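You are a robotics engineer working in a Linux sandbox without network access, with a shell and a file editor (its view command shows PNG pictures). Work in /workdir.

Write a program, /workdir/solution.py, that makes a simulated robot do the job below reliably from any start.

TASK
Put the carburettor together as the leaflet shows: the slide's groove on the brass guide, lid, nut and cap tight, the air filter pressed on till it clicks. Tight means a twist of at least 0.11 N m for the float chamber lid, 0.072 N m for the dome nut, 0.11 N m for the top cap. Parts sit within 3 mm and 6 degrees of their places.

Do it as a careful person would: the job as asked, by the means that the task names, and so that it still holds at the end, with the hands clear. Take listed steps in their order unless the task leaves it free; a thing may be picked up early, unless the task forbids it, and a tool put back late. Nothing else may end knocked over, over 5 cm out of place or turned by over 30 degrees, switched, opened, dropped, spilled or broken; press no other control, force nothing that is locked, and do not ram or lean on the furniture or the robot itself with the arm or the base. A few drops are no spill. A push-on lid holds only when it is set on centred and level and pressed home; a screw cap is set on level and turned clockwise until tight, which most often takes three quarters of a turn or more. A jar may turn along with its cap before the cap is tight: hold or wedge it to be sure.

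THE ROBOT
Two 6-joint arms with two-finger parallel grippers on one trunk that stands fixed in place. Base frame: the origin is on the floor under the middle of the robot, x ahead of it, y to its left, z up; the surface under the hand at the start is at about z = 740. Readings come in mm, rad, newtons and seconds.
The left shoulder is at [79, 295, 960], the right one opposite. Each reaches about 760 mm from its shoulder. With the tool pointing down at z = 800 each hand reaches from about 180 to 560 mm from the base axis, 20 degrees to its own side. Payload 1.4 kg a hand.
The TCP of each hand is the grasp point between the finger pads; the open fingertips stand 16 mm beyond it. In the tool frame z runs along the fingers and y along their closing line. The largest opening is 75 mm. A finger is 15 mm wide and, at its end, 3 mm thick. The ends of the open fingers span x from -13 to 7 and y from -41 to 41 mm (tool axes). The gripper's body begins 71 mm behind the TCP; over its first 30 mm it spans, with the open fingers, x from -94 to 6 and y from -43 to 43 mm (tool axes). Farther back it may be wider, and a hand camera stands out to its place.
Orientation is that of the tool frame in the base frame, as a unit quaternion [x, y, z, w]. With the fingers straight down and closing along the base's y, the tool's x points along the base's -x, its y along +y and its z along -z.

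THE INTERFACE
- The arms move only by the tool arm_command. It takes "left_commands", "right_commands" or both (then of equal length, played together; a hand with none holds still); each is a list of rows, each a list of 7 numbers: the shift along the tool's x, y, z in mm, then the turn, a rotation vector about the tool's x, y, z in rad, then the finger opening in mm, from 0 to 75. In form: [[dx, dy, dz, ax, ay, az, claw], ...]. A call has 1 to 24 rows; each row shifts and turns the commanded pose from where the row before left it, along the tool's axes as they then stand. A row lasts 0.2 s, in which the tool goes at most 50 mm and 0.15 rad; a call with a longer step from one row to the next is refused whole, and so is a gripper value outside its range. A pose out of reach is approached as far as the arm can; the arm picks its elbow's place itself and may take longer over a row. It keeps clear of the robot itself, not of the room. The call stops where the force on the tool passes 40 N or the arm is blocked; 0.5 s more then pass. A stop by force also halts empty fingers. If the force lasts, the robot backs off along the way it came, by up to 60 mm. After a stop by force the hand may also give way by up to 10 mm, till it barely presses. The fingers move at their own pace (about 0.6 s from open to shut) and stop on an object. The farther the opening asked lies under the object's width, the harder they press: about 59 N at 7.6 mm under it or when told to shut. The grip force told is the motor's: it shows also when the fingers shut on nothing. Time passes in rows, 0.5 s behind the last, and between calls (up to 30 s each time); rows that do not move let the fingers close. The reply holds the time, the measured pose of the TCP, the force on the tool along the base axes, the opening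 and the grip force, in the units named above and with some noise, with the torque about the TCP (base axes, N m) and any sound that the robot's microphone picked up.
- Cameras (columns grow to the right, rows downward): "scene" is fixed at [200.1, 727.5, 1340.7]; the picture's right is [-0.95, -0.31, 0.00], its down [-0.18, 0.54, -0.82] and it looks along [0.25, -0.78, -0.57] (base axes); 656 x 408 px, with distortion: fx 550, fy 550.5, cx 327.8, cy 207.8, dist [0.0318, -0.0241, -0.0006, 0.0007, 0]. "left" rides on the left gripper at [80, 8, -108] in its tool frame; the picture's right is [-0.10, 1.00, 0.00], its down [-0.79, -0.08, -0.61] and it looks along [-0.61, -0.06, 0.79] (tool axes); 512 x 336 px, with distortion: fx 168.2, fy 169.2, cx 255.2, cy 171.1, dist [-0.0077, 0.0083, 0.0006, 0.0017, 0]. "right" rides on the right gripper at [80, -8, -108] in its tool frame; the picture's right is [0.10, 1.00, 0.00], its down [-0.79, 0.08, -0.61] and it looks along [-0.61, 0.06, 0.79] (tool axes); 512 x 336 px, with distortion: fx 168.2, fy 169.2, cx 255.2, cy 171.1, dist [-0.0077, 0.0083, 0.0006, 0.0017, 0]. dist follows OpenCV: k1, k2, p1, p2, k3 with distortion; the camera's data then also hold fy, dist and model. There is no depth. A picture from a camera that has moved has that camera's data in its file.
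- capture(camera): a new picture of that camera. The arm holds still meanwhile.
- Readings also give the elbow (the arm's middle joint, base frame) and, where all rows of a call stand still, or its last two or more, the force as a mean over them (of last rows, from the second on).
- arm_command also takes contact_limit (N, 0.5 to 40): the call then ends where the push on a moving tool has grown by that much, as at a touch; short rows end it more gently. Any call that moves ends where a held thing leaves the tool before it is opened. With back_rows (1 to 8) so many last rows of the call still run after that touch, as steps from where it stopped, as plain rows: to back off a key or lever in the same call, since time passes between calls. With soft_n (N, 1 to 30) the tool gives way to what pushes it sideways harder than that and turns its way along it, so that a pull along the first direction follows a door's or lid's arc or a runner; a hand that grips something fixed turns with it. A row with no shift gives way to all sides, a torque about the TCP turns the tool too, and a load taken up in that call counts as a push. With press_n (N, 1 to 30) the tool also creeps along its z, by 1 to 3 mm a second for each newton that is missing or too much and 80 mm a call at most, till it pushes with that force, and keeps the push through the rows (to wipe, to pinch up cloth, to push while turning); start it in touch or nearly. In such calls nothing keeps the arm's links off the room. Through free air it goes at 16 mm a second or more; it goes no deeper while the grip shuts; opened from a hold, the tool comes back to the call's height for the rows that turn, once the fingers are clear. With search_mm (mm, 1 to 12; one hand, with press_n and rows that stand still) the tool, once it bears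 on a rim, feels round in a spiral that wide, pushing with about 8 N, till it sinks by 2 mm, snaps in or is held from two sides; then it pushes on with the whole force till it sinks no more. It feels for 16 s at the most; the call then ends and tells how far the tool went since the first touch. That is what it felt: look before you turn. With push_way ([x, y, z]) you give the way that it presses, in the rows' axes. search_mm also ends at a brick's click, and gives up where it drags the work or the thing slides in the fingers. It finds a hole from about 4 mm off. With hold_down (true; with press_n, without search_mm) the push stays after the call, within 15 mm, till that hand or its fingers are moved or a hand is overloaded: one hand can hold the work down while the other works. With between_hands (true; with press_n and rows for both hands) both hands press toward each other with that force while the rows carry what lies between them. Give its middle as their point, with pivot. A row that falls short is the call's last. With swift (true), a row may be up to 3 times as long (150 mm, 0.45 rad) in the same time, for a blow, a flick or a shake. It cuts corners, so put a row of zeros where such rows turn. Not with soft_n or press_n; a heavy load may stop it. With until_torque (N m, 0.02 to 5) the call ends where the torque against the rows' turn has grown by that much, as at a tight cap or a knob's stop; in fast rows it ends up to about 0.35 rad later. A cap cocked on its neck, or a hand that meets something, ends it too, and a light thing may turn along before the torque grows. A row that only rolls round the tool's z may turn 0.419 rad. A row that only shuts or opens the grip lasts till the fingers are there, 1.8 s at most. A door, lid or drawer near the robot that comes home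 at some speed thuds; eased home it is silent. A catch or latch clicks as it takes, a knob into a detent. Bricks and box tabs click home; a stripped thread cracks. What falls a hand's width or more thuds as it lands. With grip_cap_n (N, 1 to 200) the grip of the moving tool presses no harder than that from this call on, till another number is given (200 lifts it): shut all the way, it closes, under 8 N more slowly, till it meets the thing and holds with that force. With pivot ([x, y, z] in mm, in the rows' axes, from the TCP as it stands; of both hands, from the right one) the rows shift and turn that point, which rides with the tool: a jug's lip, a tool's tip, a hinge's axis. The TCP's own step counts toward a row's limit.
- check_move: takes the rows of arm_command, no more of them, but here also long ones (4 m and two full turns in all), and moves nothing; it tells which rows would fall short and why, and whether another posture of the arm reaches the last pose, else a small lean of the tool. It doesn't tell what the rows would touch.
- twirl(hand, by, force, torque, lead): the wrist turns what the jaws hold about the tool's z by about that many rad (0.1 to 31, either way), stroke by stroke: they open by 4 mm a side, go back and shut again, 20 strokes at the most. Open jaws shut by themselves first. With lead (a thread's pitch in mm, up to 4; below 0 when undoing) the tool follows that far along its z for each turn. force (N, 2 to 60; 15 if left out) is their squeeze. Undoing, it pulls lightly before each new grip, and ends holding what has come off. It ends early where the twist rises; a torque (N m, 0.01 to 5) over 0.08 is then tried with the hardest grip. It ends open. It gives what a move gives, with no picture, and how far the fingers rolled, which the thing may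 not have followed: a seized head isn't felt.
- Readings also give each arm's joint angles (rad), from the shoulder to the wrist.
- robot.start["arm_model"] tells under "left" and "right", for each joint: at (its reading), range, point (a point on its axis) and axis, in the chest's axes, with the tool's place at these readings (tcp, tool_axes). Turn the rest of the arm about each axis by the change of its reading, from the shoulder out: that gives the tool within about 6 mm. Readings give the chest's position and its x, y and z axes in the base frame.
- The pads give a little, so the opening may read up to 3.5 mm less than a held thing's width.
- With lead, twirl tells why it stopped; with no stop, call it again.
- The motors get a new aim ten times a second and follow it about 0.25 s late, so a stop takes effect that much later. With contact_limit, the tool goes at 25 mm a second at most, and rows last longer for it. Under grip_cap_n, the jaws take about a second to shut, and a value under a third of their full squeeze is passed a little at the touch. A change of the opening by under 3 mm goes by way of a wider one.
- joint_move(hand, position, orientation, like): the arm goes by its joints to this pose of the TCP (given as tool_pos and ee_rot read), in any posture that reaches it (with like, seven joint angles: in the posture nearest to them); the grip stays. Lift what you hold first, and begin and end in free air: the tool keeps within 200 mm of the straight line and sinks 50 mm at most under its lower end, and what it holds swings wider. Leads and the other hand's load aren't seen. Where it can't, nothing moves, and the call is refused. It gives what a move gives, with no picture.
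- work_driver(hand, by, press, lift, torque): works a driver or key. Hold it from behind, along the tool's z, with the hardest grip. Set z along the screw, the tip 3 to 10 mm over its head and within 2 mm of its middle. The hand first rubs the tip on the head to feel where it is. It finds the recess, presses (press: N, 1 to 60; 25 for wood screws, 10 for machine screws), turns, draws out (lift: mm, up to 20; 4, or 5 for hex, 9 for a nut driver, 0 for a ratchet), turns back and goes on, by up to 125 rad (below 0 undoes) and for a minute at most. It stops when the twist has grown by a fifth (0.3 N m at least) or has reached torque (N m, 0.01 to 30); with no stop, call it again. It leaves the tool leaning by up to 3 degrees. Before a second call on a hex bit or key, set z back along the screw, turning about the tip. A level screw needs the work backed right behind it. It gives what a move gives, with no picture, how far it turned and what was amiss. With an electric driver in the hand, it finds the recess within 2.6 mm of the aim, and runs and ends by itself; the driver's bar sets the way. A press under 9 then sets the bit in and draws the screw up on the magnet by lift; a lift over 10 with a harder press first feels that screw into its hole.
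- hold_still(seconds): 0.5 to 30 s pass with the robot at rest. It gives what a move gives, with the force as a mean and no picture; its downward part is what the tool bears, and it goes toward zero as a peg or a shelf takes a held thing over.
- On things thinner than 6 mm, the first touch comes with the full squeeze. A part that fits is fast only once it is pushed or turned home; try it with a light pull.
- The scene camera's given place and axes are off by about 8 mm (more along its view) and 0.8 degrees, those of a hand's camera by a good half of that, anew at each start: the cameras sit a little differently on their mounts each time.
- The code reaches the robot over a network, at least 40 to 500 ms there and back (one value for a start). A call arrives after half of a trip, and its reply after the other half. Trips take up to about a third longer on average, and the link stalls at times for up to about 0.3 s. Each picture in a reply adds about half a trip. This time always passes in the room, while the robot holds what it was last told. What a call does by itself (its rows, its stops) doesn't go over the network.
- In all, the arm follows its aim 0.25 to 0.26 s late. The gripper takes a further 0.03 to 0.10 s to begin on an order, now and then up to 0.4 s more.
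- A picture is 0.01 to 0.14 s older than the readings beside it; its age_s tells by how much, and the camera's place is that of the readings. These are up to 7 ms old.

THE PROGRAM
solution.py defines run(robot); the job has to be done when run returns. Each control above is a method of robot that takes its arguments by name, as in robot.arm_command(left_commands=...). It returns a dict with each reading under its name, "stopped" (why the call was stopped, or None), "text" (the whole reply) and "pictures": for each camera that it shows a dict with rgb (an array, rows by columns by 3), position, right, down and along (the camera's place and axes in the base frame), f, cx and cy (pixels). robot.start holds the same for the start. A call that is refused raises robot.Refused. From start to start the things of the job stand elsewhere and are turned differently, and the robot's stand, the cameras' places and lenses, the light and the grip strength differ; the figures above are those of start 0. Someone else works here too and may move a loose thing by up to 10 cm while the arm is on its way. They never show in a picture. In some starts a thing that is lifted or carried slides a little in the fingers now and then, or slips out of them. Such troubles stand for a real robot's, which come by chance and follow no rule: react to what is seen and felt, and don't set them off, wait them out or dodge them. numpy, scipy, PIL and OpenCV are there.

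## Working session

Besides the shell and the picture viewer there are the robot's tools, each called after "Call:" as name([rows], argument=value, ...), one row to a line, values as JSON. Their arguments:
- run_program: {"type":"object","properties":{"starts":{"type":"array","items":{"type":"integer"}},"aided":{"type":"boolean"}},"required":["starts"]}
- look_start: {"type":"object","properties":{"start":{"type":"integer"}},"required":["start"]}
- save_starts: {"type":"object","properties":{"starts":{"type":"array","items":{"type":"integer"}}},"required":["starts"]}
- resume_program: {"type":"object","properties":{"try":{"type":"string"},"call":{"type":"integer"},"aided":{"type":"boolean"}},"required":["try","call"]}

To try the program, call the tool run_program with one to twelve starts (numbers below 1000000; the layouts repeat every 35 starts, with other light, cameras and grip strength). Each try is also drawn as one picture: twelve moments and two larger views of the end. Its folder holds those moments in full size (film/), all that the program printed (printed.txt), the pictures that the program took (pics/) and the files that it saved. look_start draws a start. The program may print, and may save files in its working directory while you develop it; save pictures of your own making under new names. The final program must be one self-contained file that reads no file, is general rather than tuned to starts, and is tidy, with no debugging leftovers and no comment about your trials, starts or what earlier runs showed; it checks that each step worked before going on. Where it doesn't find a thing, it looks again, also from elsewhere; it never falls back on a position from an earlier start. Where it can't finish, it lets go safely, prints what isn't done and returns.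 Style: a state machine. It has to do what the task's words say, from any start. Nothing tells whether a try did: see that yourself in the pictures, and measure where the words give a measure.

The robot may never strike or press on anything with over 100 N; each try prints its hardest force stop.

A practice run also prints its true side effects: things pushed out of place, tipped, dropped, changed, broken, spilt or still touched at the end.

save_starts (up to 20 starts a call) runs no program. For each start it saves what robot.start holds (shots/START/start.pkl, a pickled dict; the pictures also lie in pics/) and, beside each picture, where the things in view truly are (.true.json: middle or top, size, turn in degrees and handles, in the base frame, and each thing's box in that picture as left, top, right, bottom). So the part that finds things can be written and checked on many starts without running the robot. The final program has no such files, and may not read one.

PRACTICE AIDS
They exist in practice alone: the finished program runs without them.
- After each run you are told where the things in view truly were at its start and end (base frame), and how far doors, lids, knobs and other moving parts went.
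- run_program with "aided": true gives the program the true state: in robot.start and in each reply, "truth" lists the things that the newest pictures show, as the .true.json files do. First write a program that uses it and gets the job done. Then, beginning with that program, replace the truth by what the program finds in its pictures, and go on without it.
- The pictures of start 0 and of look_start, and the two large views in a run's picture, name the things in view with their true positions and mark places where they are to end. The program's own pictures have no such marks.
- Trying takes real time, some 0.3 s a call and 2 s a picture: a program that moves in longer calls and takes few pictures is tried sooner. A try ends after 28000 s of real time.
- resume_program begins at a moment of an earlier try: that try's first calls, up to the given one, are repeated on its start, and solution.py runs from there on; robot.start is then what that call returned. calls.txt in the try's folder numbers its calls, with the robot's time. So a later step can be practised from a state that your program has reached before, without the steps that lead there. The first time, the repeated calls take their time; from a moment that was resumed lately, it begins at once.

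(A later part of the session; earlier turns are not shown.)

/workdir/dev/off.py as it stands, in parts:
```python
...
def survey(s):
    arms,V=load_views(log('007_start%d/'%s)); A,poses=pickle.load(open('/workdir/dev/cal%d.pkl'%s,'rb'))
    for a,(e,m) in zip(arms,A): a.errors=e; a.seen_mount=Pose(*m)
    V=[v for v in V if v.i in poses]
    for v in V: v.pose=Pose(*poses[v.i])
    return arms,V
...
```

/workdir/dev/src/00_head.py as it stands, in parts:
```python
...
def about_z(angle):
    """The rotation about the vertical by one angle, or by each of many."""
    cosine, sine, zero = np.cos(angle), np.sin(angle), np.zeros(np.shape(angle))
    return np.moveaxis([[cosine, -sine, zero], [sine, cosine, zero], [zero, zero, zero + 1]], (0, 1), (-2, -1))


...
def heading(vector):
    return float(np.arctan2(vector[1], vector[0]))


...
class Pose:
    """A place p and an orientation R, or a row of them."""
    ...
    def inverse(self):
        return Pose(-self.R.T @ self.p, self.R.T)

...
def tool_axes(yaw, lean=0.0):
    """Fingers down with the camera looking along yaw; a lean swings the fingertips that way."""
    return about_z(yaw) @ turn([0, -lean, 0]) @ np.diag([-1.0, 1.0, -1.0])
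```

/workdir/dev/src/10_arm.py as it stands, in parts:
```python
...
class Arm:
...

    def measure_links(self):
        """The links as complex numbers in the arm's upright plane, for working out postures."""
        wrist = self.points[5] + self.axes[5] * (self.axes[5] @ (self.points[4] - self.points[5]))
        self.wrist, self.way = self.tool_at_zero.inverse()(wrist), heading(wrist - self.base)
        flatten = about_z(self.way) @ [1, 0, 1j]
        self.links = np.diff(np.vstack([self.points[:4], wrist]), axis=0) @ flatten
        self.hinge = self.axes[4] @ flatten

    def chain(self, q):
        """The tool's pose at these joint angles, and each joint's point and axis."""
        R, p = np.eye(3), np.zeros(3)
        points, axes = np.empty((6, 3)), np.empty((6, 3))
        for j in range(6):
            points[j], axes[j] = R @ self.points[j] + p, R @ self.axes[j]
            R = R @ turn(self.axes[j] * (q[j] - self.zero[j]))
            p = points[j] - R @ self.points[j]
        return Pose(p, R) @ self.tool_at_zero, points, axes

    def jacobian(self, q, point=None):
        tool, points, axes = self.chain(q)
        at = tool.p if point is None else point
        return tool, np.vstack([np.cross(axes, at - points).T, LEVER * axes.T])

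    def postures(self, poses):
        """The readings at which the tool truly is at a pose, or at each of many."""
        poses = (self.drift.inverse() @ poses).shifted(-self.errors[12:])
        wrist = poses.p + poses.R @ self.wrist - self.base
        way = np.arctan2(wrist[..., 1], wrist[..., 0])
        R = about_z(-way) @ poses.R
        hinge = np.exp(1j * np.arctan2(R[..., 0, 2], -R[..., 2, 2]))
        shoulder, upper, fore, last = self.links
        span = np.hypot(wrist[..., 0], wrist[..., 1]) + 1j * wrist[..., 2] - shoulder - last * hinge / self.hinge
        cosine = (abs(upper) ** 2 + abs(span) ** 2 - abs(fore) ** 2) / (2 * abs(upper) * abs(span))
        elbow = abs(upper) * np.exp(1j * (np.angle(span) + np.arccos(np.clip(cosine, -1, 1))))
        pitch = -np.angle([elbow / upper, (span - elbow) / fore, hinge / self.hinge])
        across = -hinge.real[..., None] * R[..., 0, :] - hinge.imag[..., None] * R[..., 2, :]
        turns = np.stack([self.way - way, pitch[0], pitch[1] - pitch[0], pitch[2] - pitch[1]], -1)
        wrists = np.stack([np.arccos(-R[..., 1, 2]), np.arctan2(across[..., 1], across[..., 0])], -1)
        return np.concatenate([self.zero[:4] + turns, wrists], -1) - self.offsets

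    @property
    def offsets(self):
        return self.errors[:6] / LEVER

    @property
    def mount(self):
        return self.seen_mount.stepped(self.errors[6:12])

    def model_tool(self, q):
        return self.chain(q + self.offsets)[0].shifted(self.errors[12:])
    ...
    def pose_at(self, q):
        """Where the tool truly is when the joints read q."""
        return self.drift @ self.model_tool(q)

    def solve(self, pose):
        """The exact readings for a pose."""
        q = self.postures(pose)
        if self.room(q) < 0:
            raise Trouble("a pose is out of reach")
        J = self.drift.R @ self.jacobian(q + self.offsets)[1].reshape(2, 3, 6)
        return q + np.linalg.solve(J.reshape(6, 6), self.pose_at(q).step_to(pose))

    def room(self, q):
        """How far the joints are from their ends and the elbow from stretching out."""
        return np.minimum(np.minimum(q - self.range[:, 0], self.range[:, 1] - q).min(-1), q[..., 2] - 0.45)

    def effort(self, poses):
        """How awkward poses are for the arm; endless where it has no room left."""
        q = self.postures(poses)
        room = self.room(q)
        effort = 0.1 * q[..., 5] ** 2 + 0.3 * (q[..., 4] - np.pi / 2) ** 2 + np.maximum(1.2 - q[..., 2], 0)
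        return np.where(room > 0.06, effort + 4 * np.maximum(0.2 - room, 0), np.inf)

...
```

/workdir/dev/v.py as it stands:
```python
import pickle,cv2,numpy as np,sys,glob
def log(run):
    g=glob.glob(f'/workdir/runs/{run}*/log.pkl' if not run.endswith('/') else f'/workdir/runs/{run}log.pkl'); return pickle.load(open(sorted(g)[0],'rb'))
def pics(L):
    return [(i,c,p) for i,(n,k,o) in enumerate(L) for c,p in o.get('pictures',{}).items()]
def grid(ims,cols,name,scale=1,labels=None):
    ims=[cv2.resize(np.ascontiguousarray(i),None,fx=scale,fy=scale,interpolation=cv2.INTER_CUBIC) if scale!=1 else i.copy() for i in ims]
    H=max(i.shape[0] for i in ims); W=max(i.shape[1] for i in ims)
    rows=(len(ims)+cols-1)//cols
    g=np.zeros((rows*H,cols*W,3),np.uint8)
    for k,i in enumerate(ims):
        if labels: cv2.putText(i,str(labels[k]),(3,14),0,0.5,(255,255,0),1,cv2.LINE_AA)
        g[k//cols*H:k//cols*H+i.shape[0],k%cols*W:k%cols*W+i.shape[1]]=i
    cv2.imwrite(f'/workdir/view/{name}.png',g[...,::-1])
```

```bash
cd /workdir/dev; python - <<'E'
import sys; sys.path.insert(0,'/workdir/dev')
from off import *
arms,V=survey(9)
for a in arms:
    rng=np.random.default_rng(0); e=[];f=[]; print(a.range.T)
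    for i in range(300):
        q=np.array([0,.6,1.5,.7,1.57,0])+rng.uniform(-1,1,6)*[1,.5,.7,.7,.8,1.9]; P=a.pose_at(q); e.append(np.abs(a.postures(P)-q).max())
        if e[-1]>.01 or a.room(q)<0: print(q,a.postures(P))
    print(max(e))
t=time.time(); [a.solve(P) for i in range(100)]; print(time.time()-t)
Ps=Pose(np.tile(P.p,(5000,1)),tool_axes(np.linspace(0,6,5000),.3)); t=time.time(); print(np.isfinite(a.effort(Ps)).mean(),time.time()-t)
E
```

```text
[[-2.58 -1.54  0.03 -1.54  0.03 -2.06]
 [ 3.02  2.06  3.05  1.54  3.11  2.06]]
0.0001875251831711111
[[-2.58 -1.54  0.03 -1.54  0.03 -2.06]
 [ 3.02  2.06  3.05  1.54  3.11  2.06]]
[0.27 0.37 0.86 0.02 2.07 1.57] [ 0.24  0.8   0.24  3.35  1.03 -1.59]
[ 0.21  0.83  1.56  1.31  2.08 -1.89] [ 0.3   1.01  1.93 -2.38  1.02  1.86]
[0.71 0.13 1.82 0.25 2.15 0.16] [-0.2   0.67  1.41  3.27  0.95 -0.18]
[-0.4   0.52  0.84  0.17  1.84  0.56] [ 0.91  0.97  0.24  3.47  1.25 -0.58]
[0.23 0.48 2.2  1.37 1.87 0.57] [ 0.28  0.71  2.68 -2.48  1.23 -0.6 ]
[ 0.38  0.49  0.99  1.01  1.61 -0.72] [0.14 0.89 0.78 3.96 1.49 0.7 ]
[-0.03  0.99  2.11  0.5   1.68 -0.68] [ 0.54  1.5   2.01 -3.06  1.41  0.65]
[0.19 0.44 1.35 1.25 1.13 0.47] [ 0.32  0.64  1.63  3.9   1.96 -0.49]
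[-0.83  0.93  1.9   0.34  2.17 -1.68] [ 1.34  1.45  1.61 -3.03  0.93  1.65]
[-0.33  0.25  1.43  1.11  1.14 -1.7 ] [0.84 0.51 1.62 3.81 1.96 1.68]
[-0.19  0.3   0.93  0.81  1.25  0.65] [ 0.7   0.91  0.24  4.03  1.85 -0.68]
[-0.6   1.04  1.31  0.15  1.78  1.62] [ 1.11  1.78  0.24  3.62  1.32 -1.65]
[-0.12  1.05  1.5   0.6   1.76  1.88] [ 0.63  1.53  1.2   3.57  1.34 -1.91]
[0.9  0.56 1.86 0.7  1.62 1.09] [-0.39  0.99  1.83  3.44  1.48 -1.11]
[-0.17  0.83  1.8   1.3   0.95  0.87] [ 0.68  1.03  2.2  -2.43  2.14 -0.9 ]
[0.85 1.07 0.82 1.21 2.34 1.74] [-0.34  1.37  0.82  4.05  0.76 -1.76]
[-0.7   1.07  2.05  1.15  1.54 -1.02] [ 1.22  1.38  2.38 -2.63  1.56  0.99]
[0.6  1.02 1.17 0.75 1.48 1.64] [-0.09  1.54  0.72  3.83  1.62 -1.66]
[-0.92  0.83  1.66  0.04  1.92 -1.84] [1.43 1.46 0.89 3.32 1.18 1.81]
[ 0.52  0.61  2.1   0.09  2.12 -1.65] [-0.    1.17  1.73  3.05  0.98  1.62]
[-0.31  0.53  2.15  0.79  1.18 -0.98] [ 0.82  0.99  2.27 -2.93  1.91  0.96]
[0.78 0.33 0.97 0.4  1.71 0.21] [-0.26  0.9   0.24  3.7   1.39 -0.23]
[0.62 0.66 1.2  0.58 2.08 0.48] [-0.11  1.41  0.24  3.94  1.02 -0.51]
[ 0.92  0.47  1.57  0.83  2.13 -1.35] [-0.41  0.84  1.55  3.62  0.97  1.32]
[-0.19  1.01  0.86  1.15  1.43  1.25] [ 0.7   1.35  0.79  4.03  1.66 -1.28]
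[-0.98  0.47  0.91  0.91  1.21  0.77] [ 1.49  1.08  0.24  4.11  1.89 -0.8 ]
[ 0.89  0.23  2.01  0.08  1.38 -0.27] [-0.37  0.78  1.59  3.1   1.72  0.24]
[-0.02  1.08  1.89  0.43  1.2   1.38] [ 0.53  1.57  1.66 -2.98  1.9  -1.4 ]
[ 0.76  0.61  1.28  1.39  1.28 -1.21] [-0.25  0.75  1.68 -2.28  1.82  1.18]
[0.76 0.91 1.74 1.34 2.25 0.94] [-0.25  1.08  2.15 -2.39  0.85 -0.97]
[ 0.72  0.35  1.    0.94  1.91 -1.27] [-0.21  0.82  0.63  3.97  1.18  1.24]
[-0.21  1.01  1.59  0.81  1.08  0.1 ] [ 0.72  1.39  1.55 -2.68  2.02 -0.12]
[0.05 0.19 2.17 0.8  0.78 1.04] [ 0.47  0.66  2.3  -2.94  2.32 -1.06]
[ 0.96  0.69  1.25  0.26  1.85 -1.16] [-0.44  1.41  0.24  3.69  1.25  1.13]
[0.16 0.7  2.15 0.1  1.57 0.93] [ 0.36  1.27  1.8   3.03  1.53 -0.95]
[-0.65  0.49  0.89  1.02  0.91 -0.4 ] [1.16 0.98 0.48 4.07 2.19 0.37]
[ 0.75  0.57  2.08  1.07  2.23 -1.42] [-0.23  0.92  2.37 -2.71  0.86  1.39]
[-0.85  0.17  2.02  0.89  1.56 -1.28] [1.37 0.57 2.17 3.48 1.53 1.25]
[0.35 0.42 1.8  0.64 1.58 1.1 ] [ 0.17  0.86  1.7   3.44  1.52 -1.13]
[-0.81  0.68  1.08  1.13  1.55  1.86] [ 1.33  0.97  1.14  3.92  1.55 -1.88]
[-0.63  1.06  1.92  0.67  2.07  0.39] [ 1.15  1.5   1.9  -2.88  1.03 -0.42]
[ 0.31  1.01  0.89  1.17  1.38 -0.66] [0.2  1.32 0.88 4.01 1.72 0.64]
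[ 0.99  0.88  1.48  0.59  2.17 -1.57] [-0.48  1.36  1.16  3.58  0.92  1.55]
[ 0.42  0.89  1.92  0.45  2.04 -1.04] [ 0.1   1.38  1.72 -2.99  1.05  1.02]
[-0.28  0.52  1.56  0.16  1.42 -1.9 ] [0.79 1.17 0.76 3.45 1.68 1.87]
[0.49 0.95 0.99 0.99 2.08 1.83] [ 0.02  1.38  0.74  3.96  1.01 -1.86]
[0.69 0.52 2.17 1.36 1.58 0.96] [-0.17  0.75  2.64 -2.48  1.52 -0.99]
[0.83 0.58 2.01 0.98 1.24 1.02] [-0.32  0.94  2.23 -2.74  1.86 -1.04]
[ 0.14  0.19  1.35  0.1   1.53 -0.27] [0.37 0.95 0.24 3.6  1.57 0.25]
[-0.15  0.69  0.97  1.31  1.86  1.23] [ 0.67  0.88  1.21  4.01  1.23 -1.26]
[0.79 0.68 0.86 1.   1.68 1.24] [-0.28  1.27  0.24  4.16  1.42 -1.26]
[ 0.06  0.91  2.2   0.49  1.04 -0.41] [ 0.45  1.45  2.12 -3.11  2.05  0.39]
[ 0.51  0.54  1.62  0.18  1.93 -0.84] [0.01 1.14 0.96 3.38 1.17 0.81]
[-0.62  0.96  1.59  0.68  2.21 -1.57] [ 1.13  1.39  1.43 -2.74  0.89  1.55]
[ 0.39  0.43  1.05  0.94  1.35 -0.65] [0.12 0.86 0.78 3.92 1.75 0.62]
[0.89 0.3  1.52 0.03 1.03 1.46] [-0.37  1.15  0.24  3.6   2.07 -1.48]
[0.58 0.66 1.11 0.78 0.79 0.81] [-0.07  1.21  0.58  3.9   2.31 -0.83]
[0.43 0.75 1.66 0.1  1.16 0.28] [ 0.08  1.36  0.95  3.34  1.93 -0.31]
[-0.21  1.09  2.09  0.21  1.71  0.75] [ 0.72  1.64  1.8  -3.18  1.38 -0.77]
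[-0.73  0.41  1.8   1.26  1.32 -0.99] [ 1.24  0.63  2.18 -2.47  1.78  0.97]
[ 0.64  0.68  1.47  0.36  0.89 -1.83] [-0.13  1.29  0.81  3.55  2.21  1.81]
[ 0.16  0.29  2.17  0.15  1.49 -0.4 ] [0.35 0.85 1.86 3.04 1.6  0.38]
[-0.54  0.85  1.7   1.02  0.9  -0.56] [ 1.05  1.16  1.88 -2.61  2.2   0.53]
[ 0.04  0.53  0.86  0.27  2.28 -1.28] [0.47 1.   0.24 3.55 0.82 1.26]
[0.7  0.92 1.35 0.65 2.09 0.69] [-0.19  1.41  0.97  3.68  1.01 -0.71]
[ 0.67  0.86  1.77  1.28  2.09 -1.22] [-0.16  1.06  2.15 -2.45  1.01  1.19]
[0.5  0.19 1.4  0.56 1.09 1.66] [ 0.02  0.71  0.94  3.63  2.   -1.69]
[-0.81  0.1   1.25  1.39  1.19  1.26] [ 1.32  0.24  1.64  4.    1.9  -1.28]
[-0.65  0.69  2.14  1.    2.34  0.28] [ 1.17  1.08  2.4  -2.79  0.76 -0.31]
[ 0.97  0.94  1.89  1.24  1.78 -0.55] [-0.45  1.17  2.26 -2.51  1.32  0.52]
[0.06 0.33 1.89 0.24 1.69 0.14] [ 0.46  0.86  1.51  3.23  1.4  -0.16]
[0.34 0.86 0.95 0.87 1.43 0.43] [ 0.17  1.49  0.24  4.1   1.67 -0.46]
[ 0.39  0.69  1.83  0.73  1.51 -0.81] [ 0.12  1.1   1.81 -2.82  1.59  0.79]
[-0.54  0.8   1.77  0.27  2.32  0.65] [ 1.05  1.33  1.35  3.3   0.77 -0.68]
[ 0.06  0.94  1.48  0.67  1.18 -1.31] [0.45 1.39 1.24 3.6  1.91 1.28]
[0.42 0.94 1.75 0.52 1.69 0.24] [ 0.09  1.42  1.53 -2.88  1.41 -0.27]
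[ 0.87  0.49  1.03  1.23  2.2  -1.72] [-0.36  0.72  1.19  3.97  0.9   1.69]
[-0.6   0.74  1.9   0.85  1.08 -1.45] [ 1.12  1.13  2.01 -2.78  2.02  1.43]
[ 0.01  0.92  1.1   0.11  1.65 -1.17] [0.5  1.51 0.24 3.51 1.45 1.15]
[-0.87  0.87  1.95  0.56  1.24 -0.85] [ 1.38  1.35  1.85 -2.95  1.86  0.82]
[-0.28  0.68  1.54  0.5   1.79  0.67] [ 0.79  1.18  1.16  3.52  1.31 -0.69]
[ 0.12  0.49  1.67  0.83  1.31 -0.75] [0.4  0.86 1.69 3.58 1.78 0.72]
[0.09 0.71 1.66 0.54 1.68 1.85] [ 0.42  1.18  1.4   3.46  1.42 -1.87]
[-0.14  0.94  0.91  1.23  2.28 -0.9 ] [0.66 1.2  1.01 4.01 0.82 0.88]
[-0.98  0.58  1.06  1.36  2.21  1.75] [ 1.49  0.74  1.38  4.02  0.89 -1.78]
[0.21 0.62 1.97 0.91 1.17 1.65] [ 0.3   0.99  2.13 -2.77  1.93 -1.68]
[-0.12  0.87  1.5   0.26  1.24  0.28] [ 0.63  1.51  0.74  3.52  1.85 -0.31]
[-0.71  0.11  1.41  1.07  1.75 -0.67] [1.23 0.4  1.54 3.79 1.35 0.64]
[ 0.43  0.58  2.2   1.09  2.1  -0.91] [ 0.08  0.97  2.52 -2.75  1.    0.89]
[-0.7   0.3   1.41  0.72  1.08  1.06] [ 1.21  0.74  1.17  3.65  2.02 -1.09]
[ 0.74  0.42  1.51  0.83  1.93 -1.34] [-0.22  0.79  1.46  3.64  1.17  1.31]
[-0.44  0.83  1.6   1.26  1.49 -0.35] [ 0.95  1.03  1.94 -2.43  1.61  0.33]
[-0.39  0.33  1.71  0.37  2.15 -0.87] [0.9  0.85 1.33 3.37 0.95 0.85]
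[ 0.35  0.67  1.68  1.25  1.04 -1.33] [ 0.17  0.88  2.03 -2.45  2.06  1.31]
[-0.76  0.18  1.55  0.23  2.06 -1.81] [1.27 0.79 0.84 3.46 1.04 1.79]
[-0.25  0.57  1.1   0.5   1.13 -0.83] [0.76 1.24 0.24 3.83 1.97 0.8 ]
[0.85 0.52 1.34 0.86 1.83 0.61] [-0.34  0.91  1.22  3.73  1.27 -0.63]
[-0.83  0.68  1.83  1.11  1.71 -1.4 ] [ 1.34  0.97  2.11 -2.59  1.39  1.38]
[-0.83  0.42  2.1   0.66  2.2  -0.15] [ 1.35  0.9   2.12 -2.97  0.9   0.13]
[ 0.51  0.59  1.79  0.44  2.19 -0.89] [0.   1.08 1.53 3.36 0.9  0.87]
[-0.99  0.82  1.75  0.92  1.87  0.33] [ 1.5   1.17  1.86 -2.68  1.23 -0.35]
[-0.77  0.77  0.81  0.26  1.44 -0.46] [1.28 1.21 0.24 3.52 1.65 0.44]
[-0.76  0.53  1.67  0.53  1.9  -1.02] [1.27 1.   1.42 3.45 1.19 1.  ]
[-0.71  0.85  1.74  0.6   0.99  0.62] [ 1.22  1.3   1.58 -2.83  2.11 -0.65]
[0.5  0.26 1.77 0.5  2.23 0.96] [ 0.01  0.74  1.54  3.39  0.86 -0.98]
[-0.45  1.04  0.84  0.26  1.16  0.88] [ 0.97  1.5   0.24  3.53  1.94 -0.91]
[ 0.05  0.56  1.11  1.06  0.96 -0.96] [0.46 0.89 1.1  3.89 2.14 0.94]
[ 0.61  0.55  2.03  0.84  2.03 -1.19] [-0.1   0.97  2.15 -2.84  1.06  1.16]
[-0.37  0.48  1.49  0.66  2.09 -1.24] [0.88 0.92 1.26 3.59 1.01 1.22]
[ 0.7   0.99  0.91  0.01  1.24 -0.38] [-0.19  1.44  0.24  3.37  1.86  0.35]
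[ 0.94  0.17  1.89  0.67  0.98 -0.51] [-0.43  0.61  1.85  3.41  2.12  0.48]
[-0.24  0.34  1.21  0.59  2.31 -0.16] [0.75 1.1  0.24 3.95 0.79 0.13]
[ 0.9   0.13  0.89  0.04  1.84 -1.06] [-0.39  0.58  0.24  3.38  1.26  1.04]
[ 0.15  0.9   1.26  0.34  1.93 -0.09] [0.36 1.64 0.24 3.76 1.17 0.07]
[-0.7   0.19  1.83  1.2   2.19  0.04] [ 1.21  0.43  2.17 -2.52  0.9  -0.06]
[-0.69  0.33  1.43  1.19  1.81 -0.86] [1.21 0.55 1.69 3.85 1.29 0.83]
[ 0.51  0.54  2.18  0.6   2.11 -1.84] [ 0.    1.05  2.17 -3.05  0.99  1.82]
[ 0.44  0.5   1.5   0.28  2.26 -1.14] [0.08 1.12 0.77 3.52 0.84 1.12]
[0.12 0.7  2.   0.65 2.1  0.09] [ 0.39  1.16  1.99 -2.93  1.   -0.12]
[ 0.91  0.82  2.08  1.32  2.05 -1.44] [-0.4   1.05  2.52 -2.49  1.04  1.41]
[-0.75  0.72  1.18  0.54  1.05  1.  ] [ 1.26  1.44  0.24  3.89  2.05 -1.02]
[ 0.71  0.23  1.52  0.55  2.03 -0.13] [-0.2   0.72  1.19  3.54  1.06  0.11]
[ 0.46  0.67  2.17  0.59  2.35 -0.32] [ 0.05  1.18  2.15 -3.05  0.75  0.3 ]
[-0.63  0.88  1.18  0.79  1.8  -1.14] [1.15 1.36 0.82 3.82 1.29 1.12]
[-0.93  1.09  1.94  0.17  2.13 -0.92] [ 1.44  1.63  1.55 -3.11  0.97  0.89]
[-0.51  0.87  1.86  1.18  0.99  0.94] [ 1.02  1.13  2.19 -2.55  2.11 -0.97]
[-0.06  0.43  1.83  1.18  1.29 -1.31] [ 0.57  0.68  2.15 -2.54  1.81  1.29]
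[0.98 1.02 1.21 1.14 0.91 1.57] [-0.47  1.28  1.34 -2.4   2.18 -1.59]
[0.55 0.3  1.21 0.83 1.34 0.9 ] [-0.04  0.73  0.96  3.79  1.76 -0.92]
[ 0.18  0.31  1.65  0.02  0.95 -1.29] [0.33 0.95 0.85 3.33 2.15 1.26]
[-0.29  0.11  2.1   0.34  1.2  -0.47] [0.81 0.65 1.89 3.15 1.89 0.45]
[ 0.88  0.45  1.4   0.42  2.33 -0.51] [-0.37  1.06  0.73  3.62  0.77  0.49]
[-0.83  0.76  1.8   0.52  1.11 -0.34] [1.35 1.23 1.61 3.38 1.99 0.32]
[-0.12  1.1   2.    0.87  1.08  0.71] [ 0.63  1.5   2.14 -2.81  2.02 -0.74]
[0.52 0.18 1.33 0.46 1.68 0.58] [-0.01  0.83  0.55  3.72  1.42 -0.61]
[-0.64  0.57  2.19  0.02  1.36 -0.63] [1.15 1.14 1.81 2.97 1.73 0.6 ]
[-0.19  0.97  1.41  1.24  1.69 -0.29] [ 0.7   1.18  1.7  -2.4   1.41  0.26]
[-0.5   0.92  1.7   0.3   0.98 -1.42] [1.01 1.46 1.25 3.36 2.12 1.4 ]
[ 0.82  0.5   1.95  1.25  1.13 -1.78] [-0.31  0.74  2.34 -2.52  1.97  1.75]
[-0.64  0.87  0.82  0.79  1.08  1.01] [ 1.15  1.42  0.24  3.97  2.02 -1.04]
[-0.04  0.65  1.21  0.64  0.84  1.18] [ 0.55  1.26  0.55  3.83  2.25 -1.2 ]
[0.81 0.85 1.49 1.18 0.78 0.63] [-0.3   1.09  1.75 -2.46  2.32 -0.66]
[ 0.53  0.43  2.    0.    1.78 -0.76] [-0.02  0.99  1.51  3.07  1.32  0.73]
[ 0.26  0.35  1.09  0.88  1.57 -1.19] [0.26 0.81 0.76 3.89 1.53 1.16]
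[0.77 0.98 1.57 0.99 1.49 1.15] [-0.26  1.3   1.69 -2.59  1.61 -1.17]
[ 0.67  0.86  1.14  0.03  1.82 -0.34] [-0.16  1.47  0.24  3.47  1.27  0.31]
[0.79 0.96 1.55 0.53 1.91 0.8 ] [-0.28  1.45  1.21  3.52  1.19 -0.82]
[0.36 0.94 1.61 0.72 1.6  1.48] [ 0.15  1.36  1.5  -2.73  1.5  -1.5 ]
[-0.27  0.94  1.51  0.12  1.49 -0.79] [0.78 1.7  0.45 3.56 1.61 0.77]
[0.06 0.95 1.05 0.67 1.7  1.03] [ 0.46  1.62  0.24  3.95  1.4  -1.05]
[0.88 0.65 2.09 0.47 1.99 1.  ] [-0.37  1.16  1.97 -3.06  1.1  -1.03]
[0.1  0.27 1.34 0.41 2.32 0.55] [ 0.41  1.    0.41  3.76  0.78 -0.57]
[ 0.82  0.4   1.4   0.79  1.34 -0.17] [-0.31  0.8   1.25  3.68  1.76  0.14]
[0.2  0.13 1.28 0.   1.54 0.41] [ 0.31  0.81  0.24  3.49  1.56 -0.44]
[-0.81  0.34  1.93  1.18  1.39  1.19] [ 1.33  0.61  2.26 -2.57  1.71 -1.22]
[-0.45  0.81  1.56  0.62  1.82 -1.85] [0.96 1.26 1.33 3.54 1.28 1.82]
[-0.68  0.39  1.75  0.99  1.86  1.02] [ 1.19  0.72  1.92  3.64  1.24 -1.04]
[-0.84  0.21  2.    0.5   1.68  0.01] [ 1.35  0.7   1.87  3.28  1.42 -0.04]
[ 0.25  0.18  1.88  0.17  1.86 -0.37] [0.26 0.72 1.44 3.21 1.24 0.35]
[-0.02  0.77  1.32  0.06  2.31  0.09] [ 0.53  1.5   0.24  3.56  0.79 -0.11]
[0.48 0.63 1.95 0.79 0.97 0.54] [ 0.03  1.05  2.02 -2.84  2.13 -0.56]
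[-0.65  0.92  1.75  1.32  1.78 -1.04] [ 1.17  1.11  2.16 -2.42  1.32  1.02]
[0.11 0.87 1.8  0.48 1.82 1.65] [ 0.4   1.35  1.57  3.37  1.28 -1.68]
[ 0.37  0.47  2.08  1.16  2.14 -1.49] [ 0.14  0.78  2.42 -2.64  0.96  1.47]
[-0.42  0.89  1.18  0.1   1.86  1.14] [ 0.93  1.54  0.24  3.54  1.23 -1.16]
[0.28 0.44 1.58 0.03 1.67 1.36] [ 0.23  1.15  0.63  3.42  1.43 -1.38]
[-0.84  0.48  1.03  0.53  0.79  1.25] [ 1.36  1.12  0.24  3.83  2.31 -1.27]
[-0.01  0.54  1.64  1.19  1.24 -0.88] [ 0.52  0.77  1.94 -2.49  1.86  0.86]
[-0.9   0.37  0.89  0.06  1.65 -1.2 ] [1.41 0.82 0.24 3.4  1.44 1.18]
[-0.85  1.02  1.01  0.13  2.32  0.63] [ 1.36  1.56  0.24  3.5   0.77 -0.66]
[ 0.45  0.66  0.9   1.18  1.44 -0.41] [0.06 0.96 0.91 4.01 1.66 0.38]
[-0.73  0.21  1.53  0.8   1.6   0.43] [ 1.24  0.6   1.46  3.62  1.5  -0.45]
[0.76 0.6  1.33 0.36 1.26 0.23] [-0.24  1.4   0.24  3.8   1.84 -0.26]
[ 0.59  0.54  0.86  0.26  0.92 -0.63] [-0.08  1.02  0.24  3.54  2.18  0.61]
[ 0.37  0.69  1.73  0.64  0.95 -0.77] [0.14 1.13 1.6  3.47 2.15 0.75]
[0.02 0.6  1.14 1.16 1.46 1.31] [ 0.49  0.86  1.27  3.91  1.63 -1.34]
[-0.47  1.04  0.96  1.08  0.8  -1.  ] [0.98 1.4  0.84 3.97 2.3  0.98]
[ 0.74  0.45  2.11  1.3   2.05 -0.39] [-0.23  0.7   2.54 -2.52  1.05  0.37]
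[ 0.72  0.56  0.98  1.19  2.08 -1.38] [-0.2   0.82  1.07  3.98  1.02  1.36]
[0.73 0.62 1.84 0.38 1.11 1.32] [-0.22  1.12  1.55  3.3   1.98 -1.35]
[ 0.2   0.25  1.31  1.2   1.52 -0.62] [0.31 0.47 1.55 3.88 1.58 0.59]
[-0.32  0.92  1.44  1.33  1.27  0.97] [ 0.83  1.09  1.8  -2.35  1.83 -1.  ]
[-0.43  0.87  0.82  0.18  1.18  1.41] [ 0.94  1.31  0.24  3.47  1.91 -1.43]
[-0.36  0.58  0.95  0.79  0.92 -1.36] [0.87 1.2  0.24 4.02 2.17 1.34]
[ 0.6   0.34  0.89  0.84  1.   -1.7 ] [-0.09  0.93  0.24  4.04  2.09  1.67]
[ 0.66  0.5   2.01  1.04  1.09 -1.58] [-0.15  0.84  2.27 -2.7   2.01  1.55]
[-0.66  0.59  1.3   1.16  1.52  0.21] [ 1.17  0.84  1.5   3.87  1.58 -0.23]
[-0.23  0.85  1.76  0.96  2.   -0.39] [ 0.74  1.19  1.91 -2.67  1.09  0.36]
[-0.76  0.92  1.28  0.97  2.35  0.77] [ 1.27  1.26  1.26 -2.49  0.75 -0.79]
[0.81 0.11 1.65 0.14 2.17 1.75] [-0.3   0.72  0.96  3.36  0.93 -1.77]
[-0.93  0.23  1.97  0.96  2.34  0.97] [ 1.44  0.6   2.16 -2.74  0.76 -1.  ]
[ 0.19  0.64  0.81  1.1   1.38 -1.49] [0.32 1.09 0.5  4.11 1.71 1.47]
[0.09 0.47 1.65 0.02 1.03 0.15] [ 0.42  1.11  0.83  3.34  2.06 -0.18]
[0.22 0.18 1.69 1.18 1.23 0.08] [ 0.29  0.43  1.99  3.78  1.87 -0.11]
[0.81 0.8  1.09 1.35 1.32 1.23] [-0.3   0.96  1.41 -2.27  1.78 -1.26]
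[-0.09  0.89  2.09  1.26  2.06 -0.67] [ 0.61  1.15  2.5  -2.55  1.04  0.65]
[ 0.83  0.25  1.16  0.9   1.97 -1.71] [-0.31  0.66  0.97  3.83  1.13  1.68]
[-0.46  0.47  1.99  0.    2.19 -0.63] [0.97 1.03 1.49 3.08 0.9  0.6 ]
[0.23 1.04 0.89 0.76 1.13 0.77] [ 0.28  1.62  0.24  3.97  1.97 -0.79]
[ 0.64  0.35  2.    0.25  1.54 -1.4 ] [-0.12  0.88  1.69  3.17  1.56  1.38]
[-0.38  0.47  1.77  0.44  1.62  0.58] [ 0.9   0.96  1.5   3.37  1.48 -0.6 ]
[0.57 0.39 0.88 0.33 1.64 1.44] [-0.06  0.9   0.24  3.61  1.45 -1.46]
[ 0.32  0.71  0.84  0.7   1.3  -0.58] [0.2  1.25 0.24 3.9  1.8  0.55]
[ 0.92  0.26  0.92  0.43  1.8  -0.88] [-0.41  0.81  0.24  3.7   1.3   0.85]
[0.41 0.8  1.41 1.17 1.29 0.47] [ 0.1   1.03  1.64 -2.44  1.81 -0.49]
[0.08 0.17 1.29 0.79 2.33 1.08] [ 0.43  0.61  1.04  3.74  0.77 -1.1 ]
[-0.04  0.3   1.18  0.06  1.7  -0.29] [0.55 0.93 0.24 3.5  1.4  0.26]
[0.32 0.63 1.38 0.49 0.83 1.84] [ 0.2   1.2   0.81  3.64  2.26 -1.86]
[-0.85  0.13  1.1   0.19  2.04 -1.32] [1.36 0.74 0.24 3.58 1.06 1.3 ]
[-0.32  0.11  2.1   0.45  2.12  1.76] [ 0.83  0.63  1.97  3.2   0.98 -1.78]
[0.45 0.36 1.49 1.1  1.89 1.24] [ 0.06  0.63  1.68  3.78  1.21 -1.27]
[ 0.09  0.76  1.31  0.27  1.89 -1.89] [0.42 1.52 0.24 3.72 1.21 1.86]
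[0.57 0.11 1.66 0.83 0.94 0.35] [-0.06  0.48  1.68  3.58  2.16 -0.38]
[0.52 0.64 1.74 0.99 1.1  1.62] [-0.    0.96  1.91 -2.64  2.   -1.65]
[-0.34  0.68  0.94  1.39  1.82 -0.15] [0.86 0.83 1.28 4.06 1.28 0.12]
[ 0.13  0.13  1.14  1.36  0.9  -1.36] [0.38 0.28 1.48 4.01 2.2  1.34]
[ 0.15  0.87  1.99  1.21  1.99 -0.58] [ 0.37  1.15  2.36 -2.57  1.11  0.55]
[ 0.16  0.91  0.99  0.11  1.5  -0.72] [0.35 1.44 0.24 3.48 1.59 0.7 ]
[-0.99  0.62  1.32  1.24  1.3   0.62] [ 1.51  0.83  1.59 -2.38  1.79 -0.64]
[ 0.14  0.4   1.45  0.51  1.15 -1.57] [0.38 0.92 1.01 3.58 1.95 1.54]
[-0.9   0.32  0.92  0.21  0.97 -0.48] [1.41 0.82 0.24 3.53 2.13 0.46]
[-0.52  0.1   0.85  1.39  1.16 -1.74] [1.04 0.27 1.14 4.07 1.94 1.72]
[ 0.25  0.65  1.34  1.03  2.27 -0.39] [0.26 0.96 1.42 3.79 0.83 0.37]
[-0.25  0.61  1.13  0.24  1.39  0.67] [ 0.76  1.25  0.24  3.63  1.71 -0.7 ]
[-0.97  0.24  1.93  0.47  1.66 -1.69] [1.48 0.73 1.75 3.3  1.43 1.66]
[ 0.1   0.13  1.09  0.63  1.61 -1.42] [0.41 0.81 0.24 3.93 1.49 1.4 ]
[-0.08  0.88  1.79  0.52  1.56  1.14] [ 0.59  1.35  1.59 -2.89  1.53 -1.16]
[-0.47  0.24  2.16  1.22  2.17 -0.09] [ 0.99  0.54  2.55 -2.62  0.93  0.06]
[-0.93  0.84  1.91  1.35  0.83  1.19] [ 1.44  1.03  2.35 -2.42  2.27 -1.21]
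[-0.33  0.77  2.06  0.35  2.36 -1.76] [ 0.84  1.29  1.85 -3.1   0.74  1.73]
[-0.77  0.58  1.81  1.3   2.13  1.79] [ 1.28  0.78  2.21 -2.44  0.97 -1.81]
[-0.12  0.51  1.63  0.97  2.21  0.35] [ 0.63  0.83  1.74  3.67  0.88 -0.37]
[0.81 0.52 1.88 1.4  0.9  0.79] [-0.3   0.67  2.35 -2.37  2.2  -0.81]
[0.81 0.99 2.02 0.39 1.42 0.03] [-0.29  1.51  1.82 -3.07  1.68 -0.06]
[0.94 0.37 1.72 1.06 1.   1.41] [-0.43  0.66  1.94  3.69  2.09 -1.43]
[0.01 1.06 2.05 1.33 1.06 1.27] [ 0.5   1.28  2.49 -2.48  2.04 -1.3 ]
[ 0.73  1.05  1.71  0.52  1.71 -1.3 ] [-0.21  1.52  1.47 -2.86  1.39  1.27]
[ 0.99  0.82  1.28  1.29  1.91 -0.63] [-0.48  1.01  1.58 -2.35  1.19  0.61]
[ 0.86  0.42  1.25  0.04  1.89 -1.49] [-0.35  1.1   0.24  3.52  1.21  1.46]
[-0.9   0.76  2.16  0.09  1.99 -1.03] [1.42 1.32 1.8  3.02 1.11 1.01]
[ 0.72  0.11  1.07  1.37  1.69 -1.4 ] [-0.21  0.27  1.4   4.02  1.41  1.37]
[-0.99  0.51  1.41  0.75  1.86 -1.31] [1.5  0.94 1.21 3.66 1.24 1.29]
[-0.36  0.15  2.2   0.59  1.86 -0.82] [0.88 0.67 2.19 3.22 1.24 0.79]
[-0.72  0.29  0.82  0.96  2.35 -1.55] [1.23 0.86 0.24 4.12 0.74 1.53]
[-0.67  0.9   1.69  1.33  1.35 -0.27] [ 1.18  1.08  2.1  -2.4   1.74  0.25]
[-0.43  0.9   1.06  0.53  1.83  1.57] [ 0.94  1.56  0.24  3.84  1.27 -1.6 ]
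[0.63 0.18 2.01 1.11 1.52 0.2 ] [-0.11  0.5   2.31 -2.66  1.57 -0.23]
[-0.11  0.16  1.25  1.28  1.73 -1.53] [0.63 0.35 1.54 3.94 1.37 1.5 ]
[0.1  0.72 1.94 0.81 1.09 1.79] [ 0.41  1.12  2.02 -2.82  2.01 -1.81]
[-0.41  0.83  1.76  1.29  1.99 -0.43] [ 0.92  1.02  2.15 -2.44  1.1   0.4 ]
[-0.9   0.76  0.82  0.07  0.81  0.28] [ 1.42  1.17  0.24  3.38  2.29 -0.3 ]
[0.57 0.17 1.25 0.53 2.21 0.56] [-0.06  0.94  0.24  3.91  0.89 -0.58]
[-0.19  1.02  1.76  0.94  1.91  0.16] [ 0.7   1.36  1.9  -2.68  1.19 -0.18]
[-0.07  1.07  1.6   0.57  0.92 -1.17] [ 0.58  1.54  1.34 -2.78  2.18  1.14]
[ 0.97  1.06  0.8   0.11  1.86 -1.07] [-0.45  1.47  0.24  3.4   1.24  1.05]
[0.33 0.31 1.36 0.46 1.16 1.05] [ 0.19  0.94  0.65  3.68  1.93 -1.07]
[-0.39  1.01  1.06  1.25  1.02 -0.78] [ 0.9   1.23  1.27 -2.31  2.08  0.75]
[0.97 0.15 1.97 0.23 1.6  1.74] [-0.45  0.68  1.64  3.18  1.5  -1.77]
[-0.76  0.48  1.51  0.91  1.31 -0.95] [1.27 0.82 1.54 3.68 1.79 0.93]
[0.82 0.11 2.17 0.21 1.14 0.88] [-0.3   0.67  1.91  3.06  1.96 -0.91]
[0.51 0.61 0.83 0.31 1.1  1.49] [ 0.01  1.08  0.24  3.57  2.   -1.52]
[-0.08  0.87  2.07  0.55  2.25  0.69] [ 0.59  1.36  2.   -3.02  0.85 -0.71]
[ 0.21  0.55  1.42  0.45  1.22 -0.06] [0.3  1.12 0.84 3.6  1.88 0.03]
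[-0.18  0.36  0.9   1.36  1.69 -0.62] [0.7  0.53 1.19 4.05 1.41 0.6 ]
[ 0.68  0.59  1.97  0.23  1.   -1.01] [-0.17  1.12  1.63  3.18  2.09  0.98]
[ 0.72  0.86  1.26  1.31  2.15 -0.43] [-0.21  1.04  1.58 -2.33  0.95  0.4 ]
[0.2  1.08 1.79 0.28 1.73 1.49] [ 0.31  1.61  1.38  3.3   1.37 -1.51]
[ 0.06  0.57  1.84  0.64  1.78 -1.87] [0.45 1.01 1.76 3.41 1.31 1.85]
[0.53 1.06 1.98 1.14 1.53 0.89] [-0.01  1.36  2.31 -2.62  1.57 -0.92]
[-0.02  0.21  0.85  0.49  2.11 -0.11] [0.53 0.73 0.24 3.72 0.99 0.09]
[-0.78  0.13  1.54  0.35  1.79 -0.78] [1.29 0.7  0.98 3.48 1.31 0.75]
[-0.11  0.24  1.37  0.8   1.62 -1.51] [0.63 0.65 1.2  3.7  1.48 1.49]
[ 0.72  0.81  1.01  0.15  1.05 -0.34] [-0.21  1.36  0.24  3.52  2.05  0.32]
[-0.51  0.33  1.68  0.17  1.11  1.57] [ 1.02  0.91  1.07  3.33  1.99 -1.6 ]
[-0.76  0.32  2.07  1.09  1.49  1.78] [ 1.28  0.66  2.38 -2.69  1.61 -1.81]
[-0.35  0.69  1.08  0.64  1.16  0.84] [ 0.86  1.38  0.24  3.95  1.94 -0.86]
[-0.63  0.99  2.06  1.08  2.19 -0.75] [ 1.14  1.33  2.35 -2.7   0.91  0.73]
[-0.9   1.01  1.61  0.06  2.01 -0.68] [1.41 1.67 0.77 3.39 1.09 0.65]
[ 0.9   1.08  1.64  1.27  1.34 -0.86] [-0.39  1.28  2.   -2.43  1.76  0.83]
[ 0.46  0.66  0.83  0.49  0.78 -0.73] [0.05 1.16 0.24 3.72 2.31 0.7 ]
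[-0.06  0.46  1.53  0.04  2.29 -1.1 ] [0.58 1.27 0.34 3.56 0.81 1.07]
[-0.83  0.71  1.74  0.45  2.23 -1.31] [1.34 1.2  1.45 3.39 0.86 1.29]
[-0.66  0.94  1.43  0.78  2.   -0.09] [ 1.17  1.35  1.29 -2.62  1.1   0.07]
[0.78 0.32 1.49 0.24 1.15 0.43] [-0.27  0.99  0.65  3.54  1.95 -0.46]
[0.2  0.48 0.81 0.63 1.2  1.88] [ 0.31  1.    0.24  3.83  1.9  -1.91]
[0.16 0.99 1.77 0.13 1.56 1.71] [ 0.36  1.55  1.21  3.26  1.54 -1.73]
[0.06 0.24 1.87 1.09 1.95 0.61] [ 0.45  0.54  2.14 -2.62  1.15 -0.64]
[0.7  0.53 1.28 1.25 0.91 1.78] [-0.19  0.73  1.55  3.92  2.19 -1.81]
[-0.64  0.43  1.92  0.17  1.37  0.57] [ 1.16  0.98  1.52  3.18  1.73 -0.59]
[-0.34  0.94  1.21  0.83  1.33 -1.48] [0.85 1.39 0.95 3.79 1.76 1.46]
[-0.44  0.92  1.24  0.48  2.19  1.58] [ 0.96  1.67  0.24  3.87  0.91 -1.6 ]
[0.15 0.21 1.16 1.11 1.38 1.63] [ 0.36  0.5   1.24  3.88  1.72 -1.65]
[-0.24  1.09  1.72  0.39  1.65  1.14] [ 0.75  1.6   1.36 -2.91  1.45 -1.17]
[-0.5   0.4   1.38  0.51  2.27  0.56] [ 1.02  0.96  0.83  3.64  0.82 -0.58]
[0.18 1.05 1.36 0.96 1.04 1.27] [ 0.33  1.38  1.37 -2.53  2.06 -1.29]
[-0.34  0.58  0.84  0.21  2.07  0.67] [ 0.86  1.03  0.24  3.49  1.02 -0.69]
[-0.99  0.86  1.68  1.33  2.26 -0.3 ] [ 1.5   1.04  2.08 -2.39  0.84  0.27]
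[-0.78  0.52  1.36  0.7   1.17 -0.66] [1.29 0.98 1.05 3.68 1.93 0.64]
[-0.87  0.85  1.19  0.95  1.21  1.3 ] [ 1.38  1.22  1.09  3.83  1.89 -1.32]
[-0.52  0.22  1.89  0.32  1.05  0.27] [ 1.04  0.74  1.58  3.25  2.05 -0.29]
3.849959203372193Traceback (most recent call last):
  File "<stdin>", line 10, in <module>
  File "/workdir/dev/src/10_arm.py", line 179, in solve
    raise Trouble("a pose is out of reach")
off.Trouble: a pose is out of reach
```

```bash
cd /workdir/dev; python - <<'E'
p='src/10_arm.py'; s=open(p).read()
a=s.index("    def measure_links(self):"); b=s.index("    def chain(self, q):")
s=s[:a]+'''    def measure_links(self):
        """Finds the links as complex numbers in the arm's upright plane, and which way each joint counts."""
        wrist = self.points[5] + self.axes[5] * (self.axes[5] @ (self.points[4] - self.points[5]))
        self.wrist = self.tool_at_zero.inverse()(wrist)
        flatten = about_z(heading(wrist - self.base)) @ [1, 0, 1j]
        self.links = np.diff(np.vstack([self.points[:4], wrist]), axis=0) @ flatten
        self.bends_at_zero = self.bends(self.tool_at_zero)
        self.senses = np.sign(self.bends(self.chain(self.zero + 0.05)[0]) - self.bends_at_zero)

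    def bends(self, poses):
        """The angles between the links for poses of the tool, in closed form."""
        wrist = poses.p + poses.R @ self.wrist - self.base
        way = np.arctan2(wrist[..., 1], wrist[..., 0])
        R = about_z(-way) @ poses.R
        pitch = np.arctan2(R[..., 0, 2], -R[..., 2, 2])
        shoulder, upper, fore, last = self.links
        span = np.hypot(wrist[..., 0], wrist[..., 1]) + 1j * (wrist[..., 2] + abs(last) * np.exp(1j * pitch)) - shoulder
        cosine = (abs(upper) ** 2 + abs(span) ** 2 - abs(fore) ** 2) / (2 * abs(upper) * abs(span))
        upper_pitch = np.angle(span) + np.arccos(np.clip(cosine, -1, 1))
        fore_pitch = np.angle(span - abs(upper) * np.exp(1j * upper_pitch))
        hinge = -np.cos(pitch)[..., None] * R[..., 0, :] - np.sin(pitch)[..., None] * R[..., 2, :]
        return np.stack([way, upper_pitch, fore_pitch - upper_pitch, pitch - fore_pitch,
                         np.arcsin(R[..., 1, 2]), np.arctan2(hinge[..., 1], hinge[..., 0])], -1)

'''+s[b:]
a=s.index("        wrist = poses.p + poses.R @ self.wrist - self.base",s.index("def postures")); b=s.index("    @property\n    def offsets")
s=s[:a]+'''        return self.zero + self.senses * (self.bends(poses) - self.bends_at_zero) - self.offsets

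'''+s[b:]
open(p,'w').write(s)
E
python - <<'E'
import sys; sys.path.insert(0,'/workdir/dev')
from off import *
for s in (9,0):
  arms,V=survey(s)
  for a in arms:
    rng=np.random.default_rng(0); e=[];f=[]
    for i in range(300):
        q=np.array([0,.6,1.5,.7,1.57,0])+rng.uniform(-1,1,6)*[1,.5,.7,.7,.8,1.9]; P=a.pose_at(q); e.append(np.abs(a.postures(P)-q).max())
    print(max(e),a.senses,np.abs(a.solve(P)-q).max())
t=time.time(); [a.solve(P) for i in range(100)]; print(time.time()-t)
Ps=Pose(np.tile(P.p,(5000,1)),tool_axes(np.linspace(0,6,5000),.3)); t=time.time(); print(np.isfinite(a.effort(Ps)).mean(),time.time()-t)
E
```

```text
0.000251963492545082 [-1. -1. -1. -1.  1.  1.] 5.007758652197936e-09
0.0005348724077900435 [ 1. -1. -1. -1. -1. -1.] 1.8670464063674785e-08
0.00041152938469102285 [-1. -1. -1. -1.  1.  1.] 4.50774328975001e-09
0.0005478586177053435 [ 1. -1. -1. -1. -1. -1.] 7.026119019926114e-09
0.025053024291992188
0.5304 0.001789093017578125
```

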